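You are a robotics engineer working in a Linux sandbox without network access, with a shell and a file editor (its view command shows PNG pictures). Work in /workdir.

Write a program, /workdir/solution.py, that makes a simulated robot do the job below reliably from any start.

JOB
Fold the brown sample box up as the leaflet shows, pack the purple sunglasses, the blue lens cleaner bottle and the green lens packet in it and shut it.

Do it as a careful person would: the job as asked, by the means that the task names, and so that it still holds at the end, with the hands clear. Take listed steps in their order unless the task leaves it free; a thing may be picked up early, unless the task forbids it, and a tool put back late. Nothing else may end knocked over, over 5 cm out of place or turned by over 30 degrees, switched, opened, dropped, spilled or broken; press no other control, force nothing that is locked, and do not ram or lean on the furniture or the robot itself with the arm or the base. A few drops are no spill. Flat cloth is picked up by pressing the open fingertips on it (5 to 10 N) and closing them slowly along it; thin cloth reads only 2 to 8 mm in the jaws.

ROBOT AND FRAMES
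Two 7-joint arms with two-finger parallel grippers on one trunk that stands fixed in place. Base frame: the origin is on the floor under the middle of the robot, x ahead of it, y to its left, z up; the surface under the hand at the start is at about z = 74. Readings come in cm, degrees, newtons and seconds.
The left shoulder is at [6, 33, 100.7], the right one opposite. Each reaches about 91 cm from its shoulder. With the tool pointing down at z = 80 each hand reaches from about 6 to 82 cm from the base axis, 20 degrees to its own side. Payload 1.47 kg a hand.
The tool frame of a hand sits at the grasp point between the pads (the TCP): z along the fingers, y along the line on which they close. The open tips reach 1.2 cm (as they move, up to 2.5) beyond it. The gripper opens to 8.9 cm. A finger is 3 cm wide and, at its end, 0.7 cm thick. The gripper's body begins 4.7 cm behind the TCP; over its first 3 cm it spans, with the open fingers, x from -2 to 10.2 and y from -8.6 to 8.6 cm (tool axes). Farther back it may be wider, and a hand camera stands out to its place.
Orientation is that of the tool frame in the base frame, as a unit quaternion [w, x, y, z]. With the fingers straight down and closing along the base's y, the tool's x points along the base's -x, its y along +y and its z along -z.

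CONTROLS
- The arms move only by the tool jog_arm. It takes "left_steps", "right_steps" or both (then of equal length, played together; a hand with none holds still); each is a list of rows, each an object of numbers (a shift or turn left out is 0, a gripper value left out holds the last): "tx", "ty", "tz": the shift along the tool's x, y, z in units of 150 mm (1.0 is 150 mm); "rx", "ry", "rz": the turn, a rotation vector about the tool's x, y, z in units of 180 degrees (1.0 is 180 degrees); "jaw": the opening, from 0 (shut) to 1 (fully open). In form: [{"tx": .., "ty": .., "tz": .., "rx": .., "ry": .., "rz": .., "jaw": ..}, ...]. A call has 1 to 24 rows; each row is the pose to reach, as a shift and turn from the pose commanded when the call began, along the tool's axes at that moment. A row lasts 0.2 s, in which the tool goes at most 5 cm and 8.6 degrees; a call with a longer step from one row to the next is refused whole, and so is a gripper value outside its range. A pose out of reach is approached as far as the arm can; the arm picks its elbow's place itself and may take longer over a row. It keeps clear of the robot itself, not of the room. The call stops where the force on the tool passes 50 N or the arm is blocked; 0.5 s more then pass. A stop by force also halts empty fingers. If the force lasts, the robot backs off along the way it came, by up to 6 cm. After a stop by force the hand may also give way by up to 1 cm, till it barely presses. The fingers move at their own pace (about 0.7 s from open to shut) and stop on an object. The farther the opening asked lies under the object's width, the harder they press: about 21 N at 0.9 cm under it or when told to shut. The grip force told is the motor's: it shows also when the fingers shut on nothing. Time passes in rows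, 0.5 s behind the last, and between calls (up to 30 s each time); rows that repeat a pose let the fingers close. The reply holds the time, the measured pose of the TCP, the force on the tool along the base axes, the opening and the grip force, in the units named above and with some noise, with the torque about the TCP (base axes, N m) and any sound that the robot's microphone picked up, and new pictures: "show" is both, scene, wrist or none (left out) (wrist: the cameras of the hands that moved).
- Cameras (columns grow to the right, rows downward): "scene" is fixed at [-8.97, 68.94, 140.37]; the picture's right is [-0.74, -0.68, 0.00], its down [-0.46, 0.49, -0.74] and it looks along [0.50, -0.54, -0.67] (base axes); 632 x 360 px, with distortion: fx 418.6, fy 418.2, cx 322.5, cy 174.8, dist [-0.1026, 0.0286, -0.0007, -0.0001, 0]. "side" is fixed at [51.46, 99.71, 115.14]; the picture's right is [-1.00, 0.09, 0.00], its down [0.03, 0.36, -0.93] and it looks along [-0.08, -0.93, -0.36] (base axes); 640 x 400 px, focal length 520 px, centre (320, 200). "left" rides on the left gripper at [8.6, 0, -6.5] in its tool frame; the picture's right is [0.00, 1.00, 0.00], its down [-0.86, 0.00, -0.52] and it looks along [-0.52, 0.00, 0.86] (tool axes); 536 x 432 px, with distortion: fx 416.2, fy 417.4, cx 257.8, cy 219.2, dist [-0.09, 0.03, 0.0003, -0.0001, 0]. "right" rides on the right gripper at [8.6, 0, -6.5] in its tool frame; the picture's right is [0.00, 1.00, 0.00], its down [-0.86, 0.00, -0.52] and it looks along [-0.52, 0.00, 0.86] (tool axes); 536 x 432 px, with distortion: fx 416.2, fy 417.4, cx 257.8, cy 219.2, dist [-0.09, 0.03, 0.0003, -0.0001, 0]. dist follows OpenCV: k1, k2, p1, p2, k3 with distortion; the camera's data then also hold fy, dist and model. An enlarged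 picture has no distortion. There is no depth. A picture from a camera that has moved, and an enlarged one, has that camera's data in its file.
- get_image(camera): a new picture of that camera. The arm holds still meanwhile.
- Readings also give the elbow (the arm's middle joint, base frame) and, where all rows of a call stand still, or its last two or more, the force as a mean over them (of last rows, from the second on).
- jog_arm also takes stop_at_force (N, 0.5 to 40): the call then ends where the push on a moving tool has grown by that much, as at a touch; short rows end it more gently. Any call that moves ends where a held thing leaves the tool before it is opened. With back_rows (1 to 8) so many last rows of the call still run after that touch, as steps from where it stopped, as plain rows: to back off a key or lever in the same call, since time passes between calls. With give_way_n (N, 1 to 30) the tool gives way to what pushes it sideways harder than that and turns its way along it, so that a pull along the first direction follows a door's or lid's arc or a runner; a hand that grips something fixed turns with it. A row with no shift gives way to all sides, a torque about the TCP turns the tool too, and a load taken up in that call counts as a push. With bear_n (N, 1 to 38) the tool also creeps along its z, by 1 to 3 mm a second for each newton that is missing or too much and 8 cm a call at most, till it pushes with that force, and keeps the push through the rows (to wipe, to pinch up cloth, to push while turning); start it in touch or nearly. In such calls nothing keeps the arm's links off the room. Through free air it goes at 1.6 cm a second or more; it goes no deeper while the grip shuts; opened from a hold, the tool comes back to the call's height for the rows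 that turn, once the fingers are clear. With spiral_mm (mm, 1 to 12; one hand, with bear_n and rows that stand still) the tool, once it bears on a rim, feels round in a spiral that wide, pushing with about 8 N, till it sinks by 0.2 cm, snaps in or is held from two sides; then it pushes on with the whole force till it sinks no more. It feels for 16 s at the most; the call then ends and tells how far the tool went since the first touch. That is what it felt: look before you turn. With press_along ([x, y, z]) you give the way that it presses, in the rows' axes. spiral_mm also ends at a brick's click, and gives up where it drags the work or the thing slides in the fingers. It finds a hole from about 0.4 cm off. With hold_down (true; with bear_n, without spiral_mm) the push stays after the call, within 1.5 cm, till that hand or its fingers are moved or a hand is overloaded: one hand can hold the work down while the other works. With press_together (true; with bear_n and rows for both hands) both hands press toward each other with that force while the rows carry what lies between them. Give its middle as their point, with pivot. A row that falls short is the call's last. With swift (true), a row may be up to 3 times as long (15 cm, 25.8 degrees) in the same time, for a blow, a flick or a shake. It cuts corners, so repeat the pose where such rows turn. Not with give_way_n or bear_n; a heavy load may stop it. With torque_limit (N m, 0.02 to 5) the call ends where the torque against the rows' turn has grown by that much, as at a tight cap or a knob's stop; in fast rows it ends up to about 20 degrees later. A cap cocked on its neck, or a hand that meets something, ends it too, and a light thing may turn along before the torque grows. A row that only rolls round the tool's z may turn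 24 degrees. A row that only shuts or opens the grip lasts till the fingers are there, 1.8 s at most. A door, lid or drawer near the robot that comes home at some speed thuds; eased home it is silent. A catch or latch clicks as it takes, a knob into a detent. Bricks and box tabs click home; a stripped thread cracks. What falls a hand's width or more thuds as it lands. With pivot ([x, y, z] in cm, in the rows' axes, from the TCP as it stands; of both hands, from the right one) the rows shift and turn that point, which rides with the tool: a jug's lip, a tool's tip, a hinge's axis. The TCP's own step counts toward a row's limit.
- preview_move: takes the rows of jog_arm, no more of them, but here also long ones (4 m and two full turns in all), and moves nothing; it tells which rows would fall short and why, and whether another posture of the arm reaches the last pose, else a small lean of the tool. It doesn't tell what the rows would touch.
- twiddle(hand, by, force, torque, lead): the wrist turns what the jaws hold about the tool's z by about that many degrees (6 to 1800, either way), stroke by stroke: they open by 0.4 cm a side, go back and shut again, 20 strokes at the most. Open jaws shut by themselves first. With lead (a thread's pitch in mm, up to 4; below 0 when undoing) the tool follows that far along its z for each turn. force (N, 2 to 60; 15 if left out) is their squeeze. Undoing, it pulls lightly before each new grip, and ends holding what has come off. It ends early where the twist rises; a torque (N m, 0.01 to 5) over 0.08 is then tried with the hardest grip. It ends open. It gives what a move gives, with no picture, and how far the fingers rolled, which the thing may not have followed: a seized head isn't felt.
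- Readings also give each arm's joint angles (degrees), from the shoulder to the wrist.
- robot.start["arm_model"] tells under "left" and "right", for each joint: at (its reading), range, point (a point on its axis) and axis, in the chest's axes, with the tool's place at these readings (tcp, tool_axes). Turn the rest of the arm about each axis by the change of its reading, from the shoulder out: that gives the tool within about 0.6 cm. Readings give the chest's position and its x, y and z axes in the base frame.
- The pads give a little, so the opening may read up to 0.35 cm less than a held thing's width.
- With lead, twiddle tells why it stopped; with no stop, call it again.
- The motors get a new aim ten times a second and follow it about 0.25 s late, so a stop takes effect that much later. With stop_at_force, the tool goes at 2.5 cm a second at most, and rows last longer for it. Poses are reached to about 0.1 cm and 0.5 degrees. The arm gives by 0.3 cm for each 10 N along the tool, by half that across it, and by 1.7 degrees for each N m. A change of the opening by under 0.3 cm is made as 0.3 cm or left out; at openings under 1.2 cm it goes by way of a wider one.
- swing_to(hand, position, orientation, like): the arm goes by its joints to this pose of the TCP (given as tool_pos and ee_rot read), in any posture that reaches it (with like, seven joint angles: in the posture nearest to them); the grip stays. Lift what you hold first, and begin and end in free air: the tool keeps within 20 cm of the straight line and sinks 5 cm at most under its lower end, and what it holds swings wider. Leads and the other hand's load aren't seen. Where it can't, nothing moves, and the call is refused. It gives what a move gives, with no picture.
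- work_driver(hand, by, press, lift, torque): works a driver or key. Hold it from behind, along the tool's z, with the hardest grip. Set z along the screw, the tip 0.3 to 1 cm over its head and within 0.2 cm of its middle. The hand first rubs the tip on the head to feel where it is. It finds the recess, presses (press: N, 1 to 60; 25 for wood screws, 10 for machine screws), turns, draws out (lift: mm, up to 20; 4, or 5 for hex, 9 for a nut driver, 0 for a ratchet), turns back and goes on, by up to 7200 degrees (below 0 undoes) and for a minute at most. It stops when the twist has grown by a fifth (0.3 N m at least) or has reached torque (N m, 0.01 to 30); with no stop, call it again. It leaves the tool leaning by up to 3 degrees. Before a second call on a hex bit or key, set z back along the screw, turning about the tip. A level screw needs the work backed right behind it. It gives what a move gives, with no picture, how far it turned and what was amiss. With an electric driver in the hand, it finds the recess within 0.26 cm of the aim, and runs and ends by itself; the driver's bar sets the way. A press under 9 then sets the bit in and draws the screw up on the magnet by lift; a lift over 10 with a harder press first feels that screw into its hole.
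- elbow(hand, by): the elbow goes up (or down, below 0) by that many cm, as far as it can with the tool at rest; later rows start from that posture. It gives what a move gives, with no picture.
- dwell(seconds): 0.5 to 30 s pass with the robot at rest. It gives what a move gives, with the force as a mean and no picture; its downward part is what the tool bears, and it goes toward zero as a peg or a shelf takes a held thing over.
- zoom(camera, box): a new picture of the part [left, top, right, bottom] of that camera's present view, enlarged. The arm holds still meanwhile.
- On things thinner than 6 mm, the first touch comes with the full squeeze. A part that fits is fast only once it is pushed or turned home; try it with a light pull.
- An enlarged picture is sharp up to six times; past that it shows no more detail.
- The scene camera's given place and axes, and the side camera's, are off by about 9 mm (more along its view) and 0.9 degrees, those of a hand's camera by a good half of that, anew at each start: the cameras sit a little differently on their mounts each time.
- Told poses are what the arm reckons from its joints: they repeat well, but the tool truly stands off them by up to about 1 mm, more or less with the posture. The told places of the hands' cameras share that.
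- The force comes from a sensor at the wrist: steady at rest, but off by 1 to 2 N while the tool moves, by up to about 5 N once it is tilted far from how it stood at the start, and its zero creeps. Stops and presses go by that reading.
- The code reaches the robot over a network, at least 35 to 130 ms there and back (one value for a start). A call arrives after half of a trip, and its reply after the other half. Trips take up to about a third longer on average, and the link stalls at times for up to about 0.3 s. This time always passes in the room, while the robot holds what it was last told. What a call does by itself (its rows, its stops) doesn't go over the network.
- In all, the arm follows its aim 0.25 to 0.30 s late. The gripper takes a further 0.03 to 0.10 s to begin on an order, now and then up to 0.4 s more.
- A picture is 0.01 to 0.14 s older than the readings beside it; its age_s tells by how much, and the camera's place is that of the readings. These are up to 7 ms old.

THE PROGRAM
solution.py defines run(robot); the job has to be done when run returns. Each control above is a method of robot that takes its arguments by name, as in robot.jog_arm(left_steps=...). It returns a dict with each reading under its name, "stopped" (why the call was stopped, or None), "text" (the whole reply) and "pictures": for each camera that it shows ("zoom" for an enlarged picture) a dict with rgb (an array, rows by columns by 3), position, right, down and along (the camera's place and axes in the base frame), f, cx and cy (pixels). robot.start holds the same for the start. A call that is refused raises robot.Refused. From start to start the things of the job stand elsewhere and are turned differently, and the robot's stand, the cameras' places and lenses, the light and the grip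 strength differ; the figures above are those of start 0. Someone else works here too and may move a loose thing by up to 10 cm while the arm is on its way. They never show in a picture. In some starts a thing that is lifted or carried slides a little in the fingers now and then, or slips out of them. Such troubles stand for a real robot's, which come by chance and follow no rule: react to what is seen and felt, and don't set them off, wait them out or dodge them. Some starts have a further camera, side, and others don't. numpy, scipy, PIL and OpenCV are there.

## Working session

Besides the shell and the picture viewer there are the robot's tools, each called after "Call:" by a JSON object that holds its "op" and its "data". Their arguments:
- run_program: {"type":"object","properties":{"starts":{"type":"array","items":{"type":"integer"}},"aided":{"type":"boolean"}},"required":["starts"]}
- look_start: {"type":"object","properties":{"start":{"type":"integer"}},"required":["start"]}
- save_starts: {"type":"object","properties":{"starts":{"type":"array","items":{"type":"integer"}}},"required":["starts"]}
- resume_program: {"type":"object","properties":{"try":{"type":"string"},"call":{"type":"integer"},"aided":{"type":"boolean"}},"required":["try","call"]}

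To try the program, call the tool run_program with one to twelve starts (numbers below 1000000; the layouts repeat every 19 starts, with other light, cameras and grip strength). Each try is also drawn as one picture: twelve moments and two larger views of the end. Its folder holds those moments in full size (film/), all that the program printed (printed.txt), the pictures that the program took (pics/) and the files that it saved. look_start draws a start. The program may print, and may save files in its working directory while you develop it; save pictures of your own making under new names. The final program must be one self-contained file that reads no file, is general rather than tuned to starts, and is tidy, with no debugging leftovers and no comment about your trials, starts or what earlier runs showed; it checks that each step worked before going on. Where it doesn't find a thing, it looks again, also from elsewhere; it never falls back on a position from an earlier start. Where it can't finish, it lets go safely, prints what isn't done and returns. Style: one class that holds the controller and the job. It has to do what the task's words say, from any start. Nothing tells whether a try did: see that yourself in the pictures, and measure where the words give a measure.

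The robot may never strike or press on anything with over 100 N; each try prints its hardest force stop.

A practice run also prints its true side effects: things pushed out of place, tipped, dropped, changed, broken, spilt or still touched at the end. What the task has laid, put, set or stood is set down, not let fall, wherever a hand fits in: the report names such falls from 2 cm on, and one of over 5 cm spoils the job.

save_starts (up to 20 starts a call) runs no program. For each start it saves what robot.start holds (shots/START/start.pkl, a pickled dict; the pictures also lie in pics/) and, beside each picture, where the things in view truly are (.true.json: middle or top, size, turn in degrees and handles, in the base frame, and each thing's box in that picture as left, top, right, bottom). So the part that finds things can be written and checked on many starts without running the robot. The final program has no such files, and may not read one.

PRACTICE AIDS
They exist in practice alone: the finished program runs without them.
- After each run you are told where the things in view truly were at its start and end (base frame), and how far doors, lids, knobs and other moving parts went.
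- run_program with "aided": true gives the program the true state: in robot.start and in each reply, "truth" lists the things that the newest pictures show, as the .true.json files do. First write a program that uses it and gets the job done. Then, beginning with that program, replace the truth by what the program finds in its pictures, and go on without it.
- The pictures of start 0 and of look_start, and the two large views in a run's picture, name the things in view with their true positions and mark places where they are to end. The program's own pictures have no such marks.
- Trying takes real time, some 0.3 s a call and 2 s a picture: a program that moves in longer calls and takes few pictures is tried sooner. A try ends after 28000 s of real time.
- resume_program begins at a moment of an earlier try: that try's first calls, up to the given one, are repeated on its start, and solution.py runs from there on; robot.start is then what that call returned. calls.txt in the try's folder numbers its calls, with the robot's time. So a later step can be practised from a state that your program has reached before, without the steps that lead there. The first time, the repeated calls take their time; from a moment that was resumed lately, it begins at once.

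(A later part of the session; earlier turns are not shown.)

```bash
cd /workdir && cat src/e_place.py src/f_tray.py
```

```text
    # ---------------------------------------------------------------- laying the blank out

    def find_blank(self, views):
        """Find the flat blank, wherever it lies and however it is turned."""
        card = cv2.erode(self.top_view(views, 'card').astype(np.uint8), np.ones((15, 15), np.uint8))
        count, _, stats, middles = cv2.connectedComponentsWithStats(card)
        if count < 2:
            return False
        column, row = middles[1 + stats[1:, cv2.CC_STAT_AREA].argmax()]
        middle = GRID[int(row), int(column)]
        trials = []
        for yaw in range(-270, 90, 30):
            x, y, _ = middle - turn(Z, yaw) @ (5 * Y)
            trials.append(self.align(views, {**self.box, 'x': x, 'y': y, 'yaw': yaw}, dict(x=2, y=2, yaw=10)))
        self.box = max(trials, key=lambda trial: trial[1])[0]
        self.box['yaw'] = wrap(self.box['yaw'] + 90) - 90
        return self.fit(views, dict(x=2, y=2, yaw=5), (20, 12, 6, 3), calibrate=True) > 0.8

    def survey(self):
        """Look over the whole table from both sides and find the blank. Returns the views."""
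        for x, inward in ((45, 0), (50, 10), (40, 15)):
            self.swing('left', (vec(x, 52 - inward, self.box['z'] + 42), down(Y), FULL_OPEN))
            self.swing('right', (vec(45, inward - 25, self.box['z'] + 42), down(-Y), FULL_OPEN))
            views = [self.look(hand) for hand in HANDS]
            if self.find_blank(views):
                return views
        raise RuntimeError('the flat box was not found')

    def obstacles(self, views):
        """Find the table's front edge. Returns the cells of the table that are taken by other things."""
        bare = self.top_view(views, 'table')
        own = draw(bare.shape, [(panel[:, 1::-1] - GRID[0, 0, 1::-1]) / CELL for panel in corners(self.box).values()])
        own = cv2.dilate(own, np.ones((5, 5), np.uint8)) > 0
        others = self.top_view(views, 'lit') & ~bare & ~own
        votes = (bare.astype(float) - (~bare & ~own))[:, np.abs(GRID[0, :, 1] - 20) < 30].sum(1)
        self.table_edge = float(GRID[np.cumsum(votes)[:int(45 / CELL)].argmin(), 0, 0] + CELL / 2)
        others &= GRID[..., 0] > self.table_edge + 1.5
        return cv2.morphologyEx(others.astype(np.uint8), cv2.MORPH_OPEN, np.ones((3, 3), np.uint8)) > 0

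    def work_place(self, taken):
        """Where the blank is folded: beside the tray, its front over the table's edge, its lid to the back."""
        beside = taken & (GRID[..., 0] < self.table_edge + 43) & (GRID[..., 1] < self.box['y'] - 3)
        return vec(max(self.table_edge + 15.6, 36.5), GRID[beside][:, 1].max(initial=-3) + 18, -90)

    def drag_path(self, taken, goal):
        """Poses (x, y, yaw) that take the blank to the goal by the shortest way that is clear."""
        room = cv2.distanceTransform((~taken & (GRID[..., 0] > self.table_edge - 7)).astype(np.uint8), cv2.DIST_L2, 5) * CELL
        outline = np.concatenate([points[::2] for points, _ in EDGES.values()]) @ (1, 1j, 0)
        start = vec(self.box['x'], self.box['y'], self.box['yaw'])

        def cost(path):
            points = path[:, :1] + 1j * path[:, 1:2] + outline * np.exp(1j * np.radians(path[:, 2:]))
            cells = (np.stack([points.imag, points.real], -1) - GRID[0, 0, 1::-1]) / CELL
            gaps = sample(room, np.clip(cells, 0, vec(*room.shape[::-1]) - 1)).min(1)
            steps = np.linalg.norm(np.diff(path * (1, 1, 0.2), axis=0), axis=1)
            return float(steps @ (1 + 5 * np.maximum(2.2 - gaps[1:], 0) ** 2) + 300 * max(min(gaps[0], 1.2) - gaps.min(), 0))

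        vias = [(start + goal) / 2] + [start + (goal - start) * (along, along, turned) + (dx, dy, 0)
                                       for along in (0, 0.5, 1) for turned in (0, 0.5, 1)
                                       for dx in (-4, 0, 4) for dy in (0, 3, 6, 10, 14)]
        return min((np.vstack([np.linspace(start, via, 13), np.linspace(via, goal, 13)[1:]]) for via in vias), key=cost)

    def drag(self, path):
        """Slide the blank along the path under two pressing fingers. Returns without moving it if it has gone."""
        path = path[(np.abs(path[:, 2] - path[0, 2]) <= 56) & (np.abs(np.diff(path, axis=0, prepend=0)).max(1) > 1e-6)]
        middle = (path[0, 2] + path[-1, 2]) / 2

        def finger(hand, place, height):
            outward = -SIDE_OF[hand] * Y
            rotation = down(outward, outward, 18)
            point = vec(*place[:2], self.box['z'] + CARD + height) + 11.5 * turn(Z, place[2] - middle) @ outward
            return point - rotation @ tip(rotation, -Z), rotation, 0

        self.move({hand: [finger(hand, path[0], 14), finger(hand, path[0], 2.5)] for hand in HANDS})
        if self.covered([self.look(hand) for hand in HANDS]) > 0.93:
            zero = {hand: self.force(hand) for hand in HANDS}
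            felt = {hand: self.touch(hand, finger(hand, path[0], -1.5)) - 1.5 for hand in HANDS}
            self.move({hand: [finger(hand, path[0], felt[hand] - 0.5)] * 3 for hand in HANDS})
            depth = {hand: np.clip(6.5 / max(self.felt(hand, zero[hand])[2], 1), 0.3, 1.1) for hand in HANDS}
            lag = path[-1] - path[len(path) // 2]
            length = np.linalg.norm(lag * (1, 1, 0.2))
            lag *= min(0.25 + 0.6 * length, 1.3) / length
            self.move({hand: [finger(hand, place, felt[hand] - depth[hand]) for place in [path[0], *path[::2], path[-1] + lag]]
                       for hand in HANDS}, step=1.5)
            self.note('dragged')
        self.lift(*HANDS, by=14)

    def lay_out(self):
        """Bring the blank to the work place, and learn there how the cameras sit on the hands."""
        for _ in range(7):
            views = self.survey()
            taken = self.obstacles(views)
            self.work = goal = self.work_place(taken)
            miss = vec(self.box['x'], self.box['y'], self.box['yaw']) - goal
            self.note('miss', miss, goal)
            if -0.8 < miss[0] < 1.5 and -1 < miss[1] < 2.5 and abs(miss[2]) < 4:
                for point, camera in ((vec(12, 12, 27), vec(0.26, 0.97, 0)), (vec(13, 3, 24), X)):
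                    self.move({hand: [self.pose(point * (sx, 1, 1), down(camera * (sx, 1, 1)), opening=FULL_OPEN)]
                               for hand, sx in SIDE_OF.items()})
                    views += [self.look(hand) for hand in HANDS]
                if self.fit(views, dict(x=1, y=1, yaw=2), (20, 10, 5, 3), calibrate=True) > 0.8:
                    ahead = self.obstacles(views[:2]) & (GRID[..., 0] > goal[0] + 20) & (np.abs(GRID[..., 1] - goal[1]) < 10)
                    self.room_ahead = GRID[ahead][:, 0].min(initial=100)
                    return
            else:
                self.attempt(self.drag, self.drag_path(taken, goal))
        raise RuntimeError('the flat box could not be laid out for folding')

    # ---------------------------------------------------------------- folding the tray of the box

    def pin(self, hand, point, toward, lean):
        """Press the floor down at a point, with no push to the side."""
        rotation = down(toward, toward, lean)
        above, near, close, on = (self.pose(point + Z * (CARD + height), rotation, tip(rotation, -Z)) for height in (12, 5.5, 1, 0))
        self.travel(hand, above)
        self.go(hand, near)
        self.ease(hand, close)
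        self.settle(hand)
        zero = self.force(hand)
        inward = unit((self.arms[hand]['point'][0] - on[0]) * (1, 1, 0))
        self.go(hand, on, (on[0] - 0.8 * Z + 0.3 * inward, None, None), step=0.4)
        self.bear(hand, 28, (self.force(hand) - zero) * (1, 1, 0) / 20)

    def hold_floor(self, hand, point, toward=None, lean=22):
        """Pin the floor down with one hand while the other, from above, checks that the box has stayed."""
        self.pin(hand, point, SIDE_OF[hand] * X if toward is None else toward, lean)
        self.confirm(OTHER[hand])

    def fold_side(self, hand):
        """Raise a side wall by its edge and bend it well past upright, so that it stays standing."""
        outward, name = SIDE_OF[hand] * X, f'{hand} side'

        def nose(distance, height, lean=0):
            rotation = down(Y, outward, lean)
            return self.pose(distance * outward + height * Z, rotation, tip(rotation, -outward))

        self.hold_floor(OTHER[hand], -3.9 * outward, lean=15)
        self.go(hand, nose(14.6, 12), nose(14.6, 1))
        zero = self.force(hand)
        level = self.touch(hand, nose(14.6, -1), 2) - 1
        self.go(hand, nose(14.6, level + 0.4))
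        self.settle(hand)
        if self.box[name] < 6:
            self.go(hand, nose(14.2, level - 0.1), nose(13.0, level - 0.1), step=0.4)
            radius = 3.88 - np.clip((10 - self.felt(hand, zero) @ outward) / 14, -0.2, 0.4)
            self.note('push', level, radius, self.felt(hand, zero))
            self.go(hand, *[nose(9.12 + radius * cos(angle), level + 4.2 * sin(angle)) for angle in (0, 2, 5, 10, 15, 22, 30, 35)])
            caught = self.felt(hand, zero) @ outward > 4
            self.note('prised', name, self.felt(hand, zero))
            self.go(hand, nose(12.8, level + 1), nose(15, level + 1), nose(14.3, level + 0.1))
            if not caught:
                raise RuntimeError(f'the finger slid over the edge of the {name}')

        def rising(angle):
            distance = 9.12 + 4.53 * cos(angle) + 0.15 * sin(angle) - np.interp(angle, [10, 45, 90], [0.45, 0.3, 0.1])
            return nose(distance, level + max(0.1, 4.53 * sin(angle) - 0.15 * cos(angle) - 0.5), angle / 9)

        def bending(angle):
            return nose(9.12 + 3.7 * cos(angle) + 0.15 * sin(angle), 0.15 + 3.7 * sin(angle) - 0.15 * cos(angle), 15)

        self.go(hand, *map(rising, (8, 14, 22, 30, 40, 50, 60, 70, 80, 90)), *map(bending, np.linspace(95, 162, 9)))
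        self.note('bent', name, f'{hand} front ear', f'{hand} back ear', self.felt(hand, zero))
        self.wait(6)
        self.go(hand, *map(bending, np.linspace(162, 60, 8)), nose(12.5, 3.5, 15), nose(12.5, 14, 15))
        self.lift(OTHER[hand], by=14)
        self.box.update({name: 88.0, f'{hand} front ear': -18.0, f'{hand} back ear': -18.0})

    def fold_ear(self, hand, end):
        """Sweep an ear round its upright crease and squeeze it toward its side wall, which the other finger backs."""
        sx, sy, name = SIDE_OF[hand], 1 if end == 'back' else -1, f'{hand} {end} ear'
        clearance = 0.8 + 4.6 * max(cos(self.box[f'{hand} side']), 0)

        def behind(angle, gap=0, rise=0):
            rotation = turn(-X, 11 * (sy < 0)) @ down(Y, sx * X, np.interp(angle, [45, 85], [9, 0]))
            radius, height = np.interp(angle, [40, 130], [4.3, 3.2]), np.interp(angle, [70, 120], [1.1, 2])
            along, across = vec(sin(angle), cos(angle)), vec(-cos(angle), sin(angle))
            thickness = (np.array([(0, -1.5), (0.6, -1.5), (1.28, -0.75), (1.28, 0.75)]) @ -across).max()
            inward, onward = radius * along + (CARD / 2 + thickness + gap) * across
            onward += 0.7 * (sy < 0) * np.interp(angle, [40, 80, 95, 130], [0, 1, 1, 0.3])
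            opening = max(inward + 0.25 + np.interp(angle, [100, 125], [clearance, 0]), 1.4)
            return self.pose(vec(sx * (9.12 - inward), sy * (7.1 + onward), height + rise), rotation,
                             vec(0, -sx * opening / 2, reach(opening)), opening)

        first, last = min(self.box[name], 65) - 5, 158 if end == 'back' else 142
        self.go(hand, behind(first, 1.5, 7), behind(first, 1.5), *map(behind, np.linspace(first, 85, 9)), behind(85))
        self.note('ear85', name, f'{hand} side')
        self.go(hand, *map(behind, np.linspace(95, last, 7)))
        self.note('ear', name, f'{hand} side')
        self.wait(6)
        self.go(hand, *map(behind, np.linspace(last, 70, 8)), behind(70, 0.5), behind(70, 0.5, 7))
        self.box[name] = 0.6 * last

    def fold_ears(self, hand, goals):
        self.hold_floor(OTHER[hand], -3 * SIDE_OF[hand] * X)
        for name, angle in goals.items():
            if self.box[name] < angle:
                self.fold_ear(hand, name.split()[1])
        self.lift(*HANDS, by=10)

    def fold_sides(self):
        for hand in HANDS:
            self.achieve({f'{hand} side': 65}, self.fold_side, hand)
        for hand in HANDS:
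            goals = {f'{hand} front ear': 76, f'{hand} back ear': 85}
            self.achieve(goals, self.fold_ears, hand, goals)

    def pinch(self, hand, point, rotation, opening=4.5):
        """Take hold of a standing wall from above while the other hand checks that the box has stayed."""
        self.travel(hand, self.pose(point + 10 * Z, rotation, opening=opening))
        self.go(hand, self.pose(vec(*point[:2], 5.7), rotation, opening=opening))
        self.ease(hand, self.pose(point, rotation, opening=opening))
        self.confirm(OTHER[hand])
        self.go(hand, self.pose(point, rotation))

    def slide(self, hand, point, rotation, place):
        """Slide the box by its pinched wall to a place (x, y, yaw)."""
        poses = []
        for between in np.linspace([self.box[key] for key in ('x', 'y', 'yaw')], place, 5)[1:].tolist():
            self.box.update(zip(('x', 'y', 'yaw'), between))
            poses.append(self.pose(point + 0.1 * Z, rotation))
        self.go(hand, *poses, step=1.5)

    def let_go(self, hand, opening=4.5):
        self.go(hand, (None, None, opening))
        self.lift(hand, by=10)

    def lift_front(self):
        """Raise the front panels by their edge, which lies just beyond the table's, with one finger's pad."""
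        def pad(angle, gap=0, rise=0):
            rotation = down(-X, -Y, 8 if gap else np.interp(angle, [0, 20], [8, 16]))
            press, depth = np.interp(angle, [0, 10, 30, 60], [0.65, 0.8, 0.6, 0.3]) - gap, np.interp(angle, [15, 45], [0.75, 1.5])
            edge = vec(0.8, press - 7.4 - 9.7 * cos(angle) - 0.15 * sin(angle), 0.15 + 9.7 * sin(angle) + rise)
            return self.pose(edge, rotation, vec(0, -FULL_OPEN / 2, reach(FULL_OPEN) - depth), FULL_OPEN)

        place, wall = vec(self.table_edge + 15.6, np.clip(18, self.work[1] - 3, self.work[1]), -90), vec(9.12, 0, 2)
        if abs(self.box['x'] - place[0]) > 0.4 or abs(self.box['y'] - place[1]) > 2 or abs(self.box['yaw'] + 90) > 2.5:
            self.stand_off('left', max(place[1] - self.box['y'], 0))
            self.pinch('right', wall, down(Y))
            self.slide('right', wall, down(Y), place)
            self.let_go('right')
            self.inspect()
        self.hold_floor('left', *FRONT_HOLD)
        first = self.box['front']
        self.swing('right', pad(first, 1.2, 12))
        self.go('right', pad(first, 1.2, 1.5))
        rise = self.touch('right', pad(first, 1.2), 2)
        self.go('right', pad(first, 1.2, rise), pad(first, 0, rise), step=0.3)
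        self.note('set', rise, 'front', 'rim', 'inner')
        self.go('right', *[pad(first + angle, 0, rise) for angle in (0.5, 1, 1.8, 2.8, 4, 6, 9, 13, 18)])
        self.note('rising', 'front', 'rim', 'inner')
        self.go('right', *map(pad, np.linspace(first + 22, first + 36, 4)))
        self.note('rising', 'front', 'rim', 'inner')
        self.go('right', *map(pad, np.linspace(first + 43, 80, 6)))
        self.note('risen', 'front', 'rim', 'inner')
        self.wait(3)
        self.go('right', *map(pad, (70, 60, 50)), pad(42, 2), pad(42, 2, 8))
        self.lift('left', by=14)
        self.box['front'] = 40.0

    def astride(self, y, z, opening=0):
        """The right hand over the front wall, with the pad that is nearer to the lid at this place."""
        return self.pose(vec(5, y - opening / 2, z), down(-X), opening=opening)

    def roll_front(self):
        """Stand the front wall up and roll its inner half over the ears, till its tabs meet the floor."""
        def rising(angle, gap=0, rise=0):
            press = np.interp(angle, [10, 45, 75, 90], [0.4, 0.3, 0.17, 0.15]) - gap
            height = 9.7 * sin(angle) - 0.15 * cos(angle) - np.interp(angle, [60, 90], [2.2, 1.7]) + rise
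            return self.astride(press - 8.68 - 9.7 * cos(angle) - 0.15 * sin(angle), height, np.interp(angle, [45, 75], [0, 4.2]))

        def tipping(angle):
            radius, thickness = 3.3 + angle / 120, 0.15 + max(0.68 * cos(angle) - 0.9 * sin(angle), 0)
            return self.astride(radius * sin(angle) - thickness * cos(angle) - 8,
                                radius * cos(angle) + thickness * sin(angle) + 4.68, 4.2)

        def lowering(angle):
            radius = np.interp(angle, [0, 55], [2.75, 3.9])
            y = radius * cos(angle) + 0.15 * sin(angle) - 6.75
            return self.astride(y, 4.65 - radius * sin(angle) + 0.15 * cos(angle), min(7.55 + y + max(0.6 - angle / 100, 0), 4.2))

        names = ('front', 'rim', 'inner', 'right side', 'left front ear', 'right front ear')
        first = self.box['front'] - 4
        self.travel('right', rising(first, 2, 10))
        self.go('right', rising(first, 2), *map(rising, np.linspace(first, 75, 6)), *map(rising, (80, 85, 90)))
        self.note('risen', *names)
        self.go('right', *map(tipping, (8, 15, 22, 30, 40, 50, 60, 70, 80)))
        self.note('tipped', *names)
        self.go('right', *map(lowering, (0, 10, 20, 30, 40, 50, 58, 64, 64)))
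        self.note('low', *names)

    def close_front(self):
        """Pinch the two walls together while rising, which eases the tabs over the floor."""
        for _ in range(4):
            self.go('right', *[self.astride(gap - 7.7, z, gap)[:2] + (gap - 0.5,)
                               for gap, z in ((2.5, 1.2), (2.3, 1.35), (2.0, 1.5), (1.7, 1.65))], step=0.15)
            self.go('right', *[self.astride(-6.6, z, 1.1)[:2] + (0,) for z in (1.8, 2.3, 2.3, 1.9)], step=0.15)
            self.note('shut', 'front', 'rim', 'inner', self.opening('right'))
            if self.opening('right') < 1.07:
                break
            self.loosen_front()
        if not 0.85 < self.opening('right') < 1.07:
            raise RuntimeError('the inner wall did not come to lie against the front wall')

    def loosen_front(self):
        self.go('right', *[self.astride(-5.1, z, 2.5) for z in (1.9, 1.9, 1.1)])

    def press_rim(self):
        """Press the pinched front wall's rim and ease the pinch, so that the tabs click into their slots."""
        rotation, clicks = down(Y, -X, 50), self.clicks
        above = self.pose(vec(-15, -3, 10), rotation)
        rim = [self.pose(vec(x, -6.9, z), rotation, tip(rotation, -Z))
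               for x, z in ((-11, 7), (-7, 5.8), (-7, 4.7), (-7, 4.4), (-7, 4.1))]
        self.go('left', above, rim[0])
        self.ease('left', rim[1])
        self.settle('left')
        self.go('left', *rim[2:], step=0.2)
        for opening in (1.3, 1.6, 0, 1.3):
            self.go('right', *[(None, None, opening)] * 3)
            self.note('ease', self.clicks, 'front', 'rim', 'inner')
            if self.clicks >= clicks + 2:
                break
        self.go('left', *rim[1::-1], above)

    def lock_front(self):
        self.hold_floor('left', *FRONT_HOLD)
        clicks = self.clicks
        self.roll_front()
        for again in range(3):
            if again:
                self.pin('left', *FRONT_HOLD)
                self.loosen_front()
            self.close_front()
            self.lift('left')
            self.press_rim()
            if self.clicks >= clicks + 2:
                break
        self.let_go('right', 3.6)
        self.box.update(LOCKED)

    def fold_front(self):
        self.achieve({'front': 22}, self.lift_front)
        self.achieve({'front': 80}, self.lock_front)
        self.box.update(LOCKED)
        self.locked = set(LOCKED)
```

```bash
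cd /workdir && cat src/g_lid.py src/h_pack.py src/i_shut.py src/k_note.py
```

```text
    # ---------------------------------------------------------------- folding the lid

    def packing_place(self):
        """Where both hands reach all of the lid and nothing is in its way."""
        return vec(max(min(39, self.room_ahead - 30.5), self.table_edge + 9.3), self.work[1] - 3, -90)

    def raise_back(self):
        """Tip the box by its front wall to get a finger under the lid, and sweep the back wall up with it."""
        wall, upright, level = vec(0, -7.08, 1.6), down(-X), tool(vec(sin(65), 0, -cos(65)), Z)

        def tipped(angle, rise=0.1):
            edge = vec(0, -7.55, 0)
            return self.pose(edge + turn(X, angle) @ (wall - edge) + rise * Z, turn(X, angle) @ upright)

        def under(angle):
            point, _, inner = on_lid(angle, 0, 9.3)
            return self.pose(point - inner * (CARD / 2 + girth(level, inner)) + vec(-9.5, 0, -1.3), level)

        self.stand_off('left', max(self.packing_place()[1] - self.box['y'], 0))
        self.pinch('right', wall, upright)
        self.slide('right', wall, upright, self.packing_place())
        self.swing('left', self.pose(vec(-19, 20, 9), level))
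        self.go('right', *map(tipped, (2, 6, 11, 16)))
        self.note('tipped', 'back', 'lid', self.opening('right'))
        self.go('left', *[self.pose(vec(x, 20, 2.6), level) for x in (-16, -9.5)])
        self.go('right', *map(tipped, (11, 6, 2)), tipped(0, -0.15))
        self.note('down', 'back', 'lid', 'left wing')
        self.go('left', *map(under, np.linspace(25, 93, 9)))
        self.note('swept', 'back', 'lid', 'left wing')
        self.wait(6)
        self.go('left', *map(under, np.linspace(93, 38, 6)), self.pose(vec(-18, 20, 9), level), self.pose(vec(-19, 12, 20), level))
        self.let_go('right')
        self.box.update(back=40.0, lid=3.0)

    def bend_wing(self, hand):
        """Stand the lid up by a wing, pinch the wing and turn it in past square."""
        outward, rest = SIDE_OF[hand] * X, min(self.box['back'], 38)

        def around(angle=0, back=88, tilt=88, depth=2.5, opening=0, behind=0):
            _, along, inner = on_lid(tilt)
            wing, face = outward * cos(angle) + inner * sin(angle), inner * cos(angle) - outward * sin(angle)
            point = on_lid(back, 0, 12)[0] + 8.7 * outward + 2.9 * wing - depth * along
            return self.pose(point + face * (max(opening - CARD, 0) / 2 - behind),
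                             tool(-along * cos(20) - wing * sin(20), -wing), opening=opening)

        self.swing(hand, around(0, rest, 65, -4, 8))
        self.go(hand, around(0, rest, 65, 3.6, 8),
                *[around(0, back, np.interp(back, [38, 80], [65, 88]), np.interp(back, [45, 88], [4.2, 2.5]), 8)
                  for back in np.linspace(rest + 8, 88, 6)],
                *[around(opening=opening) for opening in (6.5, 5, 3.5, 2, 0, 0)])
        self.note('pinched', 'back', 'lid', f'{hand} wing', self.opening(hand))
        self.go(hand, *map(around, (3, 8, 15, 30, 45, 60, 75, 90, 105, 118, 100, 80, 60)))
        self.go(hand, *[around(60, depth=depth, opening=4, behind=1.85) for depth in (2.5, 2.5, -7)])
        self.note('bent', 'back', 'lid', f'{hand} wing')
        self.box[f'{hand} wing'] = 60.0

    def crease_wing(self, hand):
        """Squeeze a bent wing flat against the lid, so that it stays turned in past square."""
        outward, rest = SIDE_OF[hand] * X, min(self.box['back'], 38) - 8

        def astride(angle=180, opening=None, back=88, distance=10.3, away=0):
            half = (180 - angle) / 2
            _, along, inner = on_lid(np.interp(back, [rest, 80], [rest + 28, 88]))
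            across, ridge = outward * sin(half) + inner * cos(half), outward * cos(half) - inner * sin(half)
            opening = 5.2 * sin(half) + CARD * cos(half) if opening is None else opening
            point, upward, _ = on_lid(back, 0, distance)
            point += 6.1 * outward + away * (outward + upward / 3) - inner * CARD / 2 + across * opening / 2
            return self.pose(point, tool(-along * cos(25) - ridge * sin(25), -ridge), vec(1.5, 0, reach(opening)), opening)

        position, rotation, opening = astride(180, 8, rest, 8.8, 7)
        self.swing(hand, (position + 7 * Z, rotation, opening))
        self.go(hand, (position, rotation, opening),
                *[astride(180, 8, back, np.interp(back, [40, 88], [8.8, 10.3])) for back in np.linspace(rest, 88, 8)])
        self.go(hand, *[astride(*values) for values in ((130, 8), (80, 7.5), (50, 7), (42, 6), (42, 5.2))],
                *map(astride, (*range(50, 171, 10), 178, 178)))
        self.note('creased', 'back', 'lid', f'{hand} wing', self.opening(hand))
        self.wait(2.5)
        self.go(hand, *[astride(180, opening) for opening in (2, 3.5, 5, 6.5)],
                *[astride(180, 6.5, back) for back in (75, 60, 45, rest)], astride(180, 6.5, rest, away=7))
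        self.lift(hand, by=8)
        self.box[f'{hand} wing'] = 96.0

    def bend_flap(self):
        """Stand the lid up by its flap, pinch the flap and bend it about half way, as it is to be tucked in."""
        rest = min(self.box['back'], 38) - 8

        def around(back=88, tilt=88, depth=2.7, opening=0, behind=0):
            _, along, inner = on_lid(tilt)
            point = on_lid(back, 0, 13.77)[0] + (min(depth, 0) - 3) * X + (3.36 - depth) * along
            return self.pose(point + inner * (max(opening - CARD, 0) / 2 - behind), tool(X * sin(30) - along * cos(30), -along),
                             vec(1.5, 0, reach(opening)), opening)

        self.hold_floor('right', vec(2.5, -1, 0))
        self.swing('left', around(rest + 8, rest + 32, -4, 8))
        self.go('left', around(rest, rest + 28, -1, 8, 1.5), around(rest, rest + 28, 3.6, 8),
                *[around(back, np.interp(back, [rest, 80], [rest + 28, 88]), np.interp(back, [40, 88], [4, 2.7]), 8)
                  for back in np.linspace(rest + 8, 88, 7)],
                *[around(opening=opening) for opening in (6.5, 5, 3.5, 2, 0, 0)])
        self.note('pinched', 'back', 'lid', 'flap', self.opening('left'))
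        self.go('left', *[around(88 - 53 * part, 88 + 50 * part) for part in (0.03, 0.08, 0.15, 0.3, 0.45, 0.6, 0.7, 0.8, 0.9, 1)])
        self.note('bent', 'back', 'lid', 'flap')
        self.go('left', around(40, 90))
        self.go('left', *[around(40, 90, depth, 4, 1.85) for depth in (2.7, 2.7, -7)])
        self.lift('right', by=14)
        self.box['flap'] = 50.0

    def fold_wing(self, hand):
        self.hold_floor(OTHER[hand], vec(-2.5 * SIDE_OF[hand], -1, 0), lean=28)
        if self.box[f'{hand} wing'] < 35:
            self.bend_wing(hand)
        self.crease_wing(hand)
        self.lift(OTHER[hand], by=14)

    def fold_lid(self):
        self.achieve({'back': 28}, self.raise_back)
        for hand in ('right', 'left'):
            self.achieve({f'{hand} wing': 87}, self.fold_wing, hand)
        self.achieve({'flap': 30}, self.bend_flap)

    # ---------------------------------------------------------------- packing

    def find(self, view, good):
        """Where a view shows one of the goods: its middle on the table's plane and the way its length runs."""
        def from_above(image, points, height):
            return sample(image, self.project(view, points + Z * (self.box['z'] + height)))

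        own = coloured(view, good)
        pale = view['lit'] * (1 - view['table']) * np.clip(1.8 - 6 * np.linalg.norm(view['tints'], axis=2), 0, 0.7)
        density = from_above(cv2.blur(own * view['lit'], (5, 5)), GRID, good.heights[1])
        density *= (np.abs(GRID[..., 0] - self.table_edge - 23) < 24) & (GRID[..., 1] < 50)
        _, most, _, (column, row) = cv2.minMaxLoc(cv2.GaussianBlur(density, (0, 0), 3 / CELL))
        if most < 0.012:
            return None
        offsets = np.arange(-130, 131) / 10
        patch = GRID[row, column] + np.stack(np.meshgrid(offsets, offsets, [0.0], indexing='ij'), -1)[:, :, 0]
        glare = pale * (good.cap == 0)
        plan = np.min([np.maximum(main_hull(from_above(own, patch, height) > 0.5), from_above(glare, patch, height))
                       for height in good.heights], 0)
        plan = cv2.GaussianBlur(plan, (0, 0), 3)

        def match(yaw):
            shape = draw((161, 161), [rectangle(good.length, good.width) @ turn(Z, yaw).T[:, 1::-1] * 10 + 80])
            _, inside, _, (j, i) = cv2.minMaxLoc(cv2.matchTemplate(plan, np.float32(shape), cv2.TM_CCORR))
            return inside / shape.sum(), yaw, i + 80, j + 80

        yaw = max(map(match, range(0, 180, 10)))[1]
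        score, yaw, i, j = max(map(match, range(yaw - 7, yaw + 8)))
        self.score = score, most
        if score < 0.55:
            return None
        middle, along = patch[i, j], turn(Z, yaw) @ X
        if good.cap:
            spots = np.linspace((good.length / 2 + 0.5) * along, (good.length / 2 + good.cap - 0.5) * along, 9)
            along = along * max((1, -1), key=lambda sign: from_above(pale, middle + sign * spots[None], 2).mean())
        return middle + Z * self.box['z'], along

    def locate(self, name, guess=None):
        """Find one of the goods and end hovering over it. Returns its middle, its direction and the last view."""
        good = GOODS[name]
        for lookout in (None, (45, -22), (54, -14), (42, -4), (50, -25)):
            if lookout:
                self.swing('right', (vec(*lookout, self.box['z'] + 41), down(-Y), FULL_OPEN))
                guess = self.find(self.look('right'), good)
            for _ in range(3):
                if guess is None:
                    break
                middle, along = guess
                camera = along * np.sign(along @ vec(cos(35), -sin(35), 0))
                self.swing('right', (middle + 3.5 * camera + 19 * Z, down(camera), FULL_OPEN))
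                view = self.look('right')
                guess = self.find(view, good)
                self.seen(name, guess)
                if guess and np.linalg.norm(guess[0] - middle) < 1.5 and abs(guess[1] @ camera) > cos(10):
                    return guess[0], guess[1] * (1 if good.cap else np.sign(guess[1] @ camera)), view
        raise RuntimeError(f'the {name} could not be found')

    def seat(self, good):
        """Where one of the goods belongs: its middle and its direction."""
        origin, axes = self.frame()
        return origin + axes @ good.place, axes @ good.way

    def misplacement(self, good, middle, along):
        """How far the ends of one of the goods are from where they belong."""
        place, way = self.seat(good)
        return max(np.linalg.norm(middle - place + end * (along - way)) for end in (-good.length / 2, good.length / 2))

    def plan_grip(self, good, middle, along, view):
        """The hand's places, each (x, y, azimuth of its camera), for taking one of the goods and for leaving it."""
        def room(grip):
            points = np.array([[middle + (grip + step) * along + side * (good.width / 2 + gap) * np.cross(Z, along) + 1.5 * Z
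                                for step in np.linspace(-1.6, 1.6, 9)] for side in (-1, 1) for gap in (0.8, 1.2, 1.6)])
            x, y, _ = np.moveaxis((points - origin) @ axes, -1, 0)
            walls = (np.abs(x) < 9.5) & (np.abs(y) < 7.8) & ((np.abs(x) > 8.9) | (y < -6.5) | (np.abs(x) > 3.8) & (y > 6.7))
            free = sample(view['card'] + view['table'], self.project(view, points))
            return (free - 5 * walls).mean() - 0.05 * abs(grip - good.grips[0]) / good.length

        origin, axes = self.frame()
        grip, sign = max(good.grips, key=room), np.sign(along @ self.aim['right'][1][:, 0])
        return [vec(*(point + grip * direction)[:2], azimuth(sign * direction)) for point, direction in ((middle, along), self.seat(good))]

    def over(self, good, place, height, opening=None):
        """The right hand's pose at a place, with the fingertips this high over the table."""
        height += self.box['z'] + reach(opening or good.width)
        return vec(*place[:2], height), down(turn(Z, place[2]) @ X), opening

    def take(self, good, place):
        """Grip one of the goods low down. Returns the fingertips' height."""
        self.go('right', *[self.over(good, place, height, good.width + 1.1) for height in (14, 5.7)])
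        level = self.touch('right', self.over(good, place, -0.6, good.width + 1.1)) - 0.6
        if level > 1.1:
            raise RuntimeError('a finger came down on something')
        self.go('right', self.over(good, place, level + 0.3))
        self.go('right', (None, None, 0))
        self.note('gripped', level, self.opening('right'), self.state['right_grasp_force'])
        if not -1.3 < self.opening('right') - good.width < 0.5:
            raise RuntimeError('the grip missed')
        self.carrying = True
        return level + 0.3

    def set_down(self, good, place, level):
        """Lower what is held until it rests. Returns whether that was at about the expected level."""
        short = self.touch('right', self.over(good, place, level - 1))
        self.note('set down', short - 1, self.opening('right'))
        return short < 2.3

    def transfer(self, good, start, end):
        """Carry one of the goods round the lid and over the side wall, and set it down; back again if it does not fit."""
        level, onward = self.take(good, start), self.frame()[1] @ Y
        beside = start + onward * ((end - start) @ onward) + Z * (end - start)
        route = [self.over(good, place, 10) for place in (*np.linspace(start, beside, 3), end)]
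        self.go('right', self.over(good, start, level + 0.5), *route, step=3)
        self.note('carried', self.opening('right'))
        if self.opening('right') > 1 and not self.set_down(good, end, level - 0.2):
            self.go('right', *route[::-1], step=3)
            self.set_down(good, start, level)
        self.carrying = False
        self.go('right', (None, None, good.width + 0.8))
        self.lift('right', by=self.box['z'] + 19 - self.measured('right')[0][2])

    def fetch_box(self):
        """Slide the box back to the packing place by its front wall."""
        hand, wall, place = 'left' if self.box['y'] > 12 else 'right', vec(0, -7.08, 3.2), self.packing_place()
        self.stand_off(OTHER[hand], max((self.box['y'] - place[1]) * SIDE_OF[OTHER[hand]], 0))
        self.pinch(hand, wall, down(SIDE_OF[hand] * X), 3)
        self.slide(hand, wall, down(SIDE_OF[hand] * X), place)
        self.let_go(hand, 3)

    def watch_box(self):
        """With the left hand out of the way, make sure that the box stands at the packing place."""
        for _ in range(5):
            miss = vec(self.box['x'], self.box['y'], self.box['yaw']) - self.packing_place()
            if np.linalg.norm(miss * (1, 1, 0.25)) > 2:
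                self.attempt(self.fetch_box)
            else:
                self.stand_off('left')
                with suppress(RuntimeError):
                    return self.confirm('left')
            self.inspect()
        raise RuntimeError('the box could not be kept within reach')

    def pack(self, name, packed=False):
        """Bring one of the goods to its place in the box. Returns whether it had to be moved."""
        good = GOODS[name]
        for attempt in range(7):
            self.watch_box()
            middle, along, view = self.locate(name, self.seat(good) if packed or attempt else None)
            self.note('misplaced', self.misplacement(good, middle, along))
            if self.misplacement(good, middle, along) < 0.7 + 0.07 * attempt + 0.2 * packed:
                return attempt > 0
            self.attempt(self.transfer, good, *self.plan_grip(good, middle, along, view))
        raise RuntimeError(f'the {name} could not be put into the box')

    def pack_goods(self):
        for name in GOODS:
            self.pack(name)
        for _ in range(3):
            if not any([self.pack(name, packed=True) for name in GOODS]):
                return
        raise RuntimeError('the goods do not lie side by side in the box')

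    # ---------------------------------------------------------------- shutting

    def behind_lid(self, back, lid, distance, x, slope, lean, opening, gap=0):
        """The left hand with its nearer finger against the outside of the lid and the other behind the back wall."""
        upward = vec(0, cos(slope), sin(slope))
        rotation = tool(X * sin(lean) - upward * cos(lean), upward)
        near = np.sign(rotation[:, 1] @ np.cross(X, upward))
        point, along, inner = on_lid(back, lid, distance)
        finger = FINGER * (1, near, 1) @ rotation.T
        finger = finger[finger[:, 0] + x > -8.85]
        heights = finger @ inner
        contact = np.average(finger @ along, weights=np.exp(4 * heights))
        return self.pose(point + x * X - inner * (heights.max() + CARD / 2 + gap) - along * contact, rotation,
                         vec(0, near * opening / 2, reach(opening)), opening)

    def tuck_lid(self):
        """Swing the lid down with the left hand while the right holds the box and then guides the flap in."""
        def rim(y, z):
            return self.pose(vec(0, y, z), turn(Y, 25) @ down(-Y, -Y, 33), vec(-0.3, -0.6, reach(0)))

        def guide(y, z, x=1):
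            return self.pose(vec(x, y, z), down(-Y), vec(-1.5, 0, reach(4)), 4)

        def clamp(lid, slope, opening=7.6, gap=0):
            return self.behind_lid(90.5, lid, 6.5, 1, slope, 48, opening, gap)

        names = 'back', 'lid', 'flap', 'left wing', 'right wing'
        rest = min(self.box['back'], 38) - 12
        self.swing('right', rim(-9.5, 13))
        self.go('right', rim(-7.55, 6.5))
        self.ease('right', rim(-7.55, 5.3))
        self.go('right', *[rim(-7.55, 4.73)] * 2, step=0.3)
        self.bear('right', 15)
        self.confirm('left')
        position, rotation, _ = self.behind_lid(rest, 0, 7, -5.5, 90, 62, 0)
        aside = self.frame()[1] @ -X
        self.swing('left', (position + 10 * aside + 5 * Z, rotation, 0))
        self.go('left', (position + 7 * aside, None, None), (position, None, None),
                *[self.behind_lid(back, 0, distance, -5.5, 90, 62, 0) for back, distance in np.linspace((rest + 7, 7), (90, 8), 7)])
        self.note('up', *names)
        self.go('left', *[self.behind_lid(91, *values) for values in (
            (10, 8, -5.5, 84, 61, 0), (18, 8, -5.5, 74, 60, 0), (24, 7.8, -5, 64, 57, 0), (30, 7.5, -4, 58, 54, 0),
            (34, 7.2, -2.5, 55, 50, 0), (38, 7, -1, 55, 48, 0), (40, 6.8, 0, 50, 48, 2), (42, 6.6, 0.5, 48, 48, 4),
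            (44, 6.5, 1, 47, 48, 6), (46, 6.5, 1, 47, 48, 7.6))], clamp(52, 50), clamp(57, 52), clamp(61, 54))
        self.note('61', *names)
        self.go('right', rim(-7.55, 5.4), rim(-10.5, 5.8))
        self.settle('right')
        self.go('left', clamp(66, 55), clamp(70.5, 57))
        self.note('70', *names)
        self.go('right', guide(-10, 6.8))
        self.go('right', *[guide(*point) for point in ((-9.3, 6.6), (-8.4, 5.85), (-7.6, 5.2), (-6.8, 5.1), (-6.1, 5.1))], step=0.4)
        self.note('guided', *names)
        self.move({'left': [clamp(lid, slope, 7.4) for lid, slope in ((76, 60), (80, 63), (84, 66))],
                   'right': [guide(y, 5.1) for y in (-6.2, -6.5, -6.7)]}, step=0.2)
        self.note('84', *names)
        self.go('right', guide(-7.5, 5.2), guide(-11, 6), guide(-11, 14, 9))
        self.go('left', *[clamp(lid, slope, 7.4) for lid, slope in ((87, 68), (90, 70), (92, 70), (92, 70))])
        self.note('pressed', *names)
        self.go('left', *[clamp(90, 70, 7.8, gap) for gap in (0.5, 1.5, 12)])
        self.note('released', *names)
        self.stand_off('left')
        self.box.update(back=88.0, lid=92.0, flap=87.0)

    def shut(self):
        for _ in range(4):
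            self.watch_box()
            self.attempt(self.tuck_lid)
            self.inspect('back', 'lid')
            self.note('lid tip', on_lid(self.box['back'], self.box['lid'], 13.77)[0])
            if self.box['back'] > 80 and on_lid(self.box['back'], self.box['lid'], 13.77)[0][2] < 6.2:
                return
        raise RuntimeError('the lid does not stay shut')

    # ---------------------------------------------------------------- the job

    def run(self):
        steps = [(self.lay_out, 'laying the flat box out'), (self.fold_sides, 'folding the side walls and their ears'),
                 (self.fold_front, 'locking the front wall'), (self.fold_lid, 'folding the back wall and the lid'),
                 (self.pack_goods, 'packing the sunglasses, the bottle and the packet'), (self.shut, 'shutting the lid')]
        for index, (step, _) in enumerate(steps):
            if not self.attempt(step):
                print('Not done:', '; '.join(what for _, what in steps[index:]))
                return
        print('The box is folded, packed and shut.')
    def note(self, *words):
        pass

    def seen(self, *what):
        pass
```

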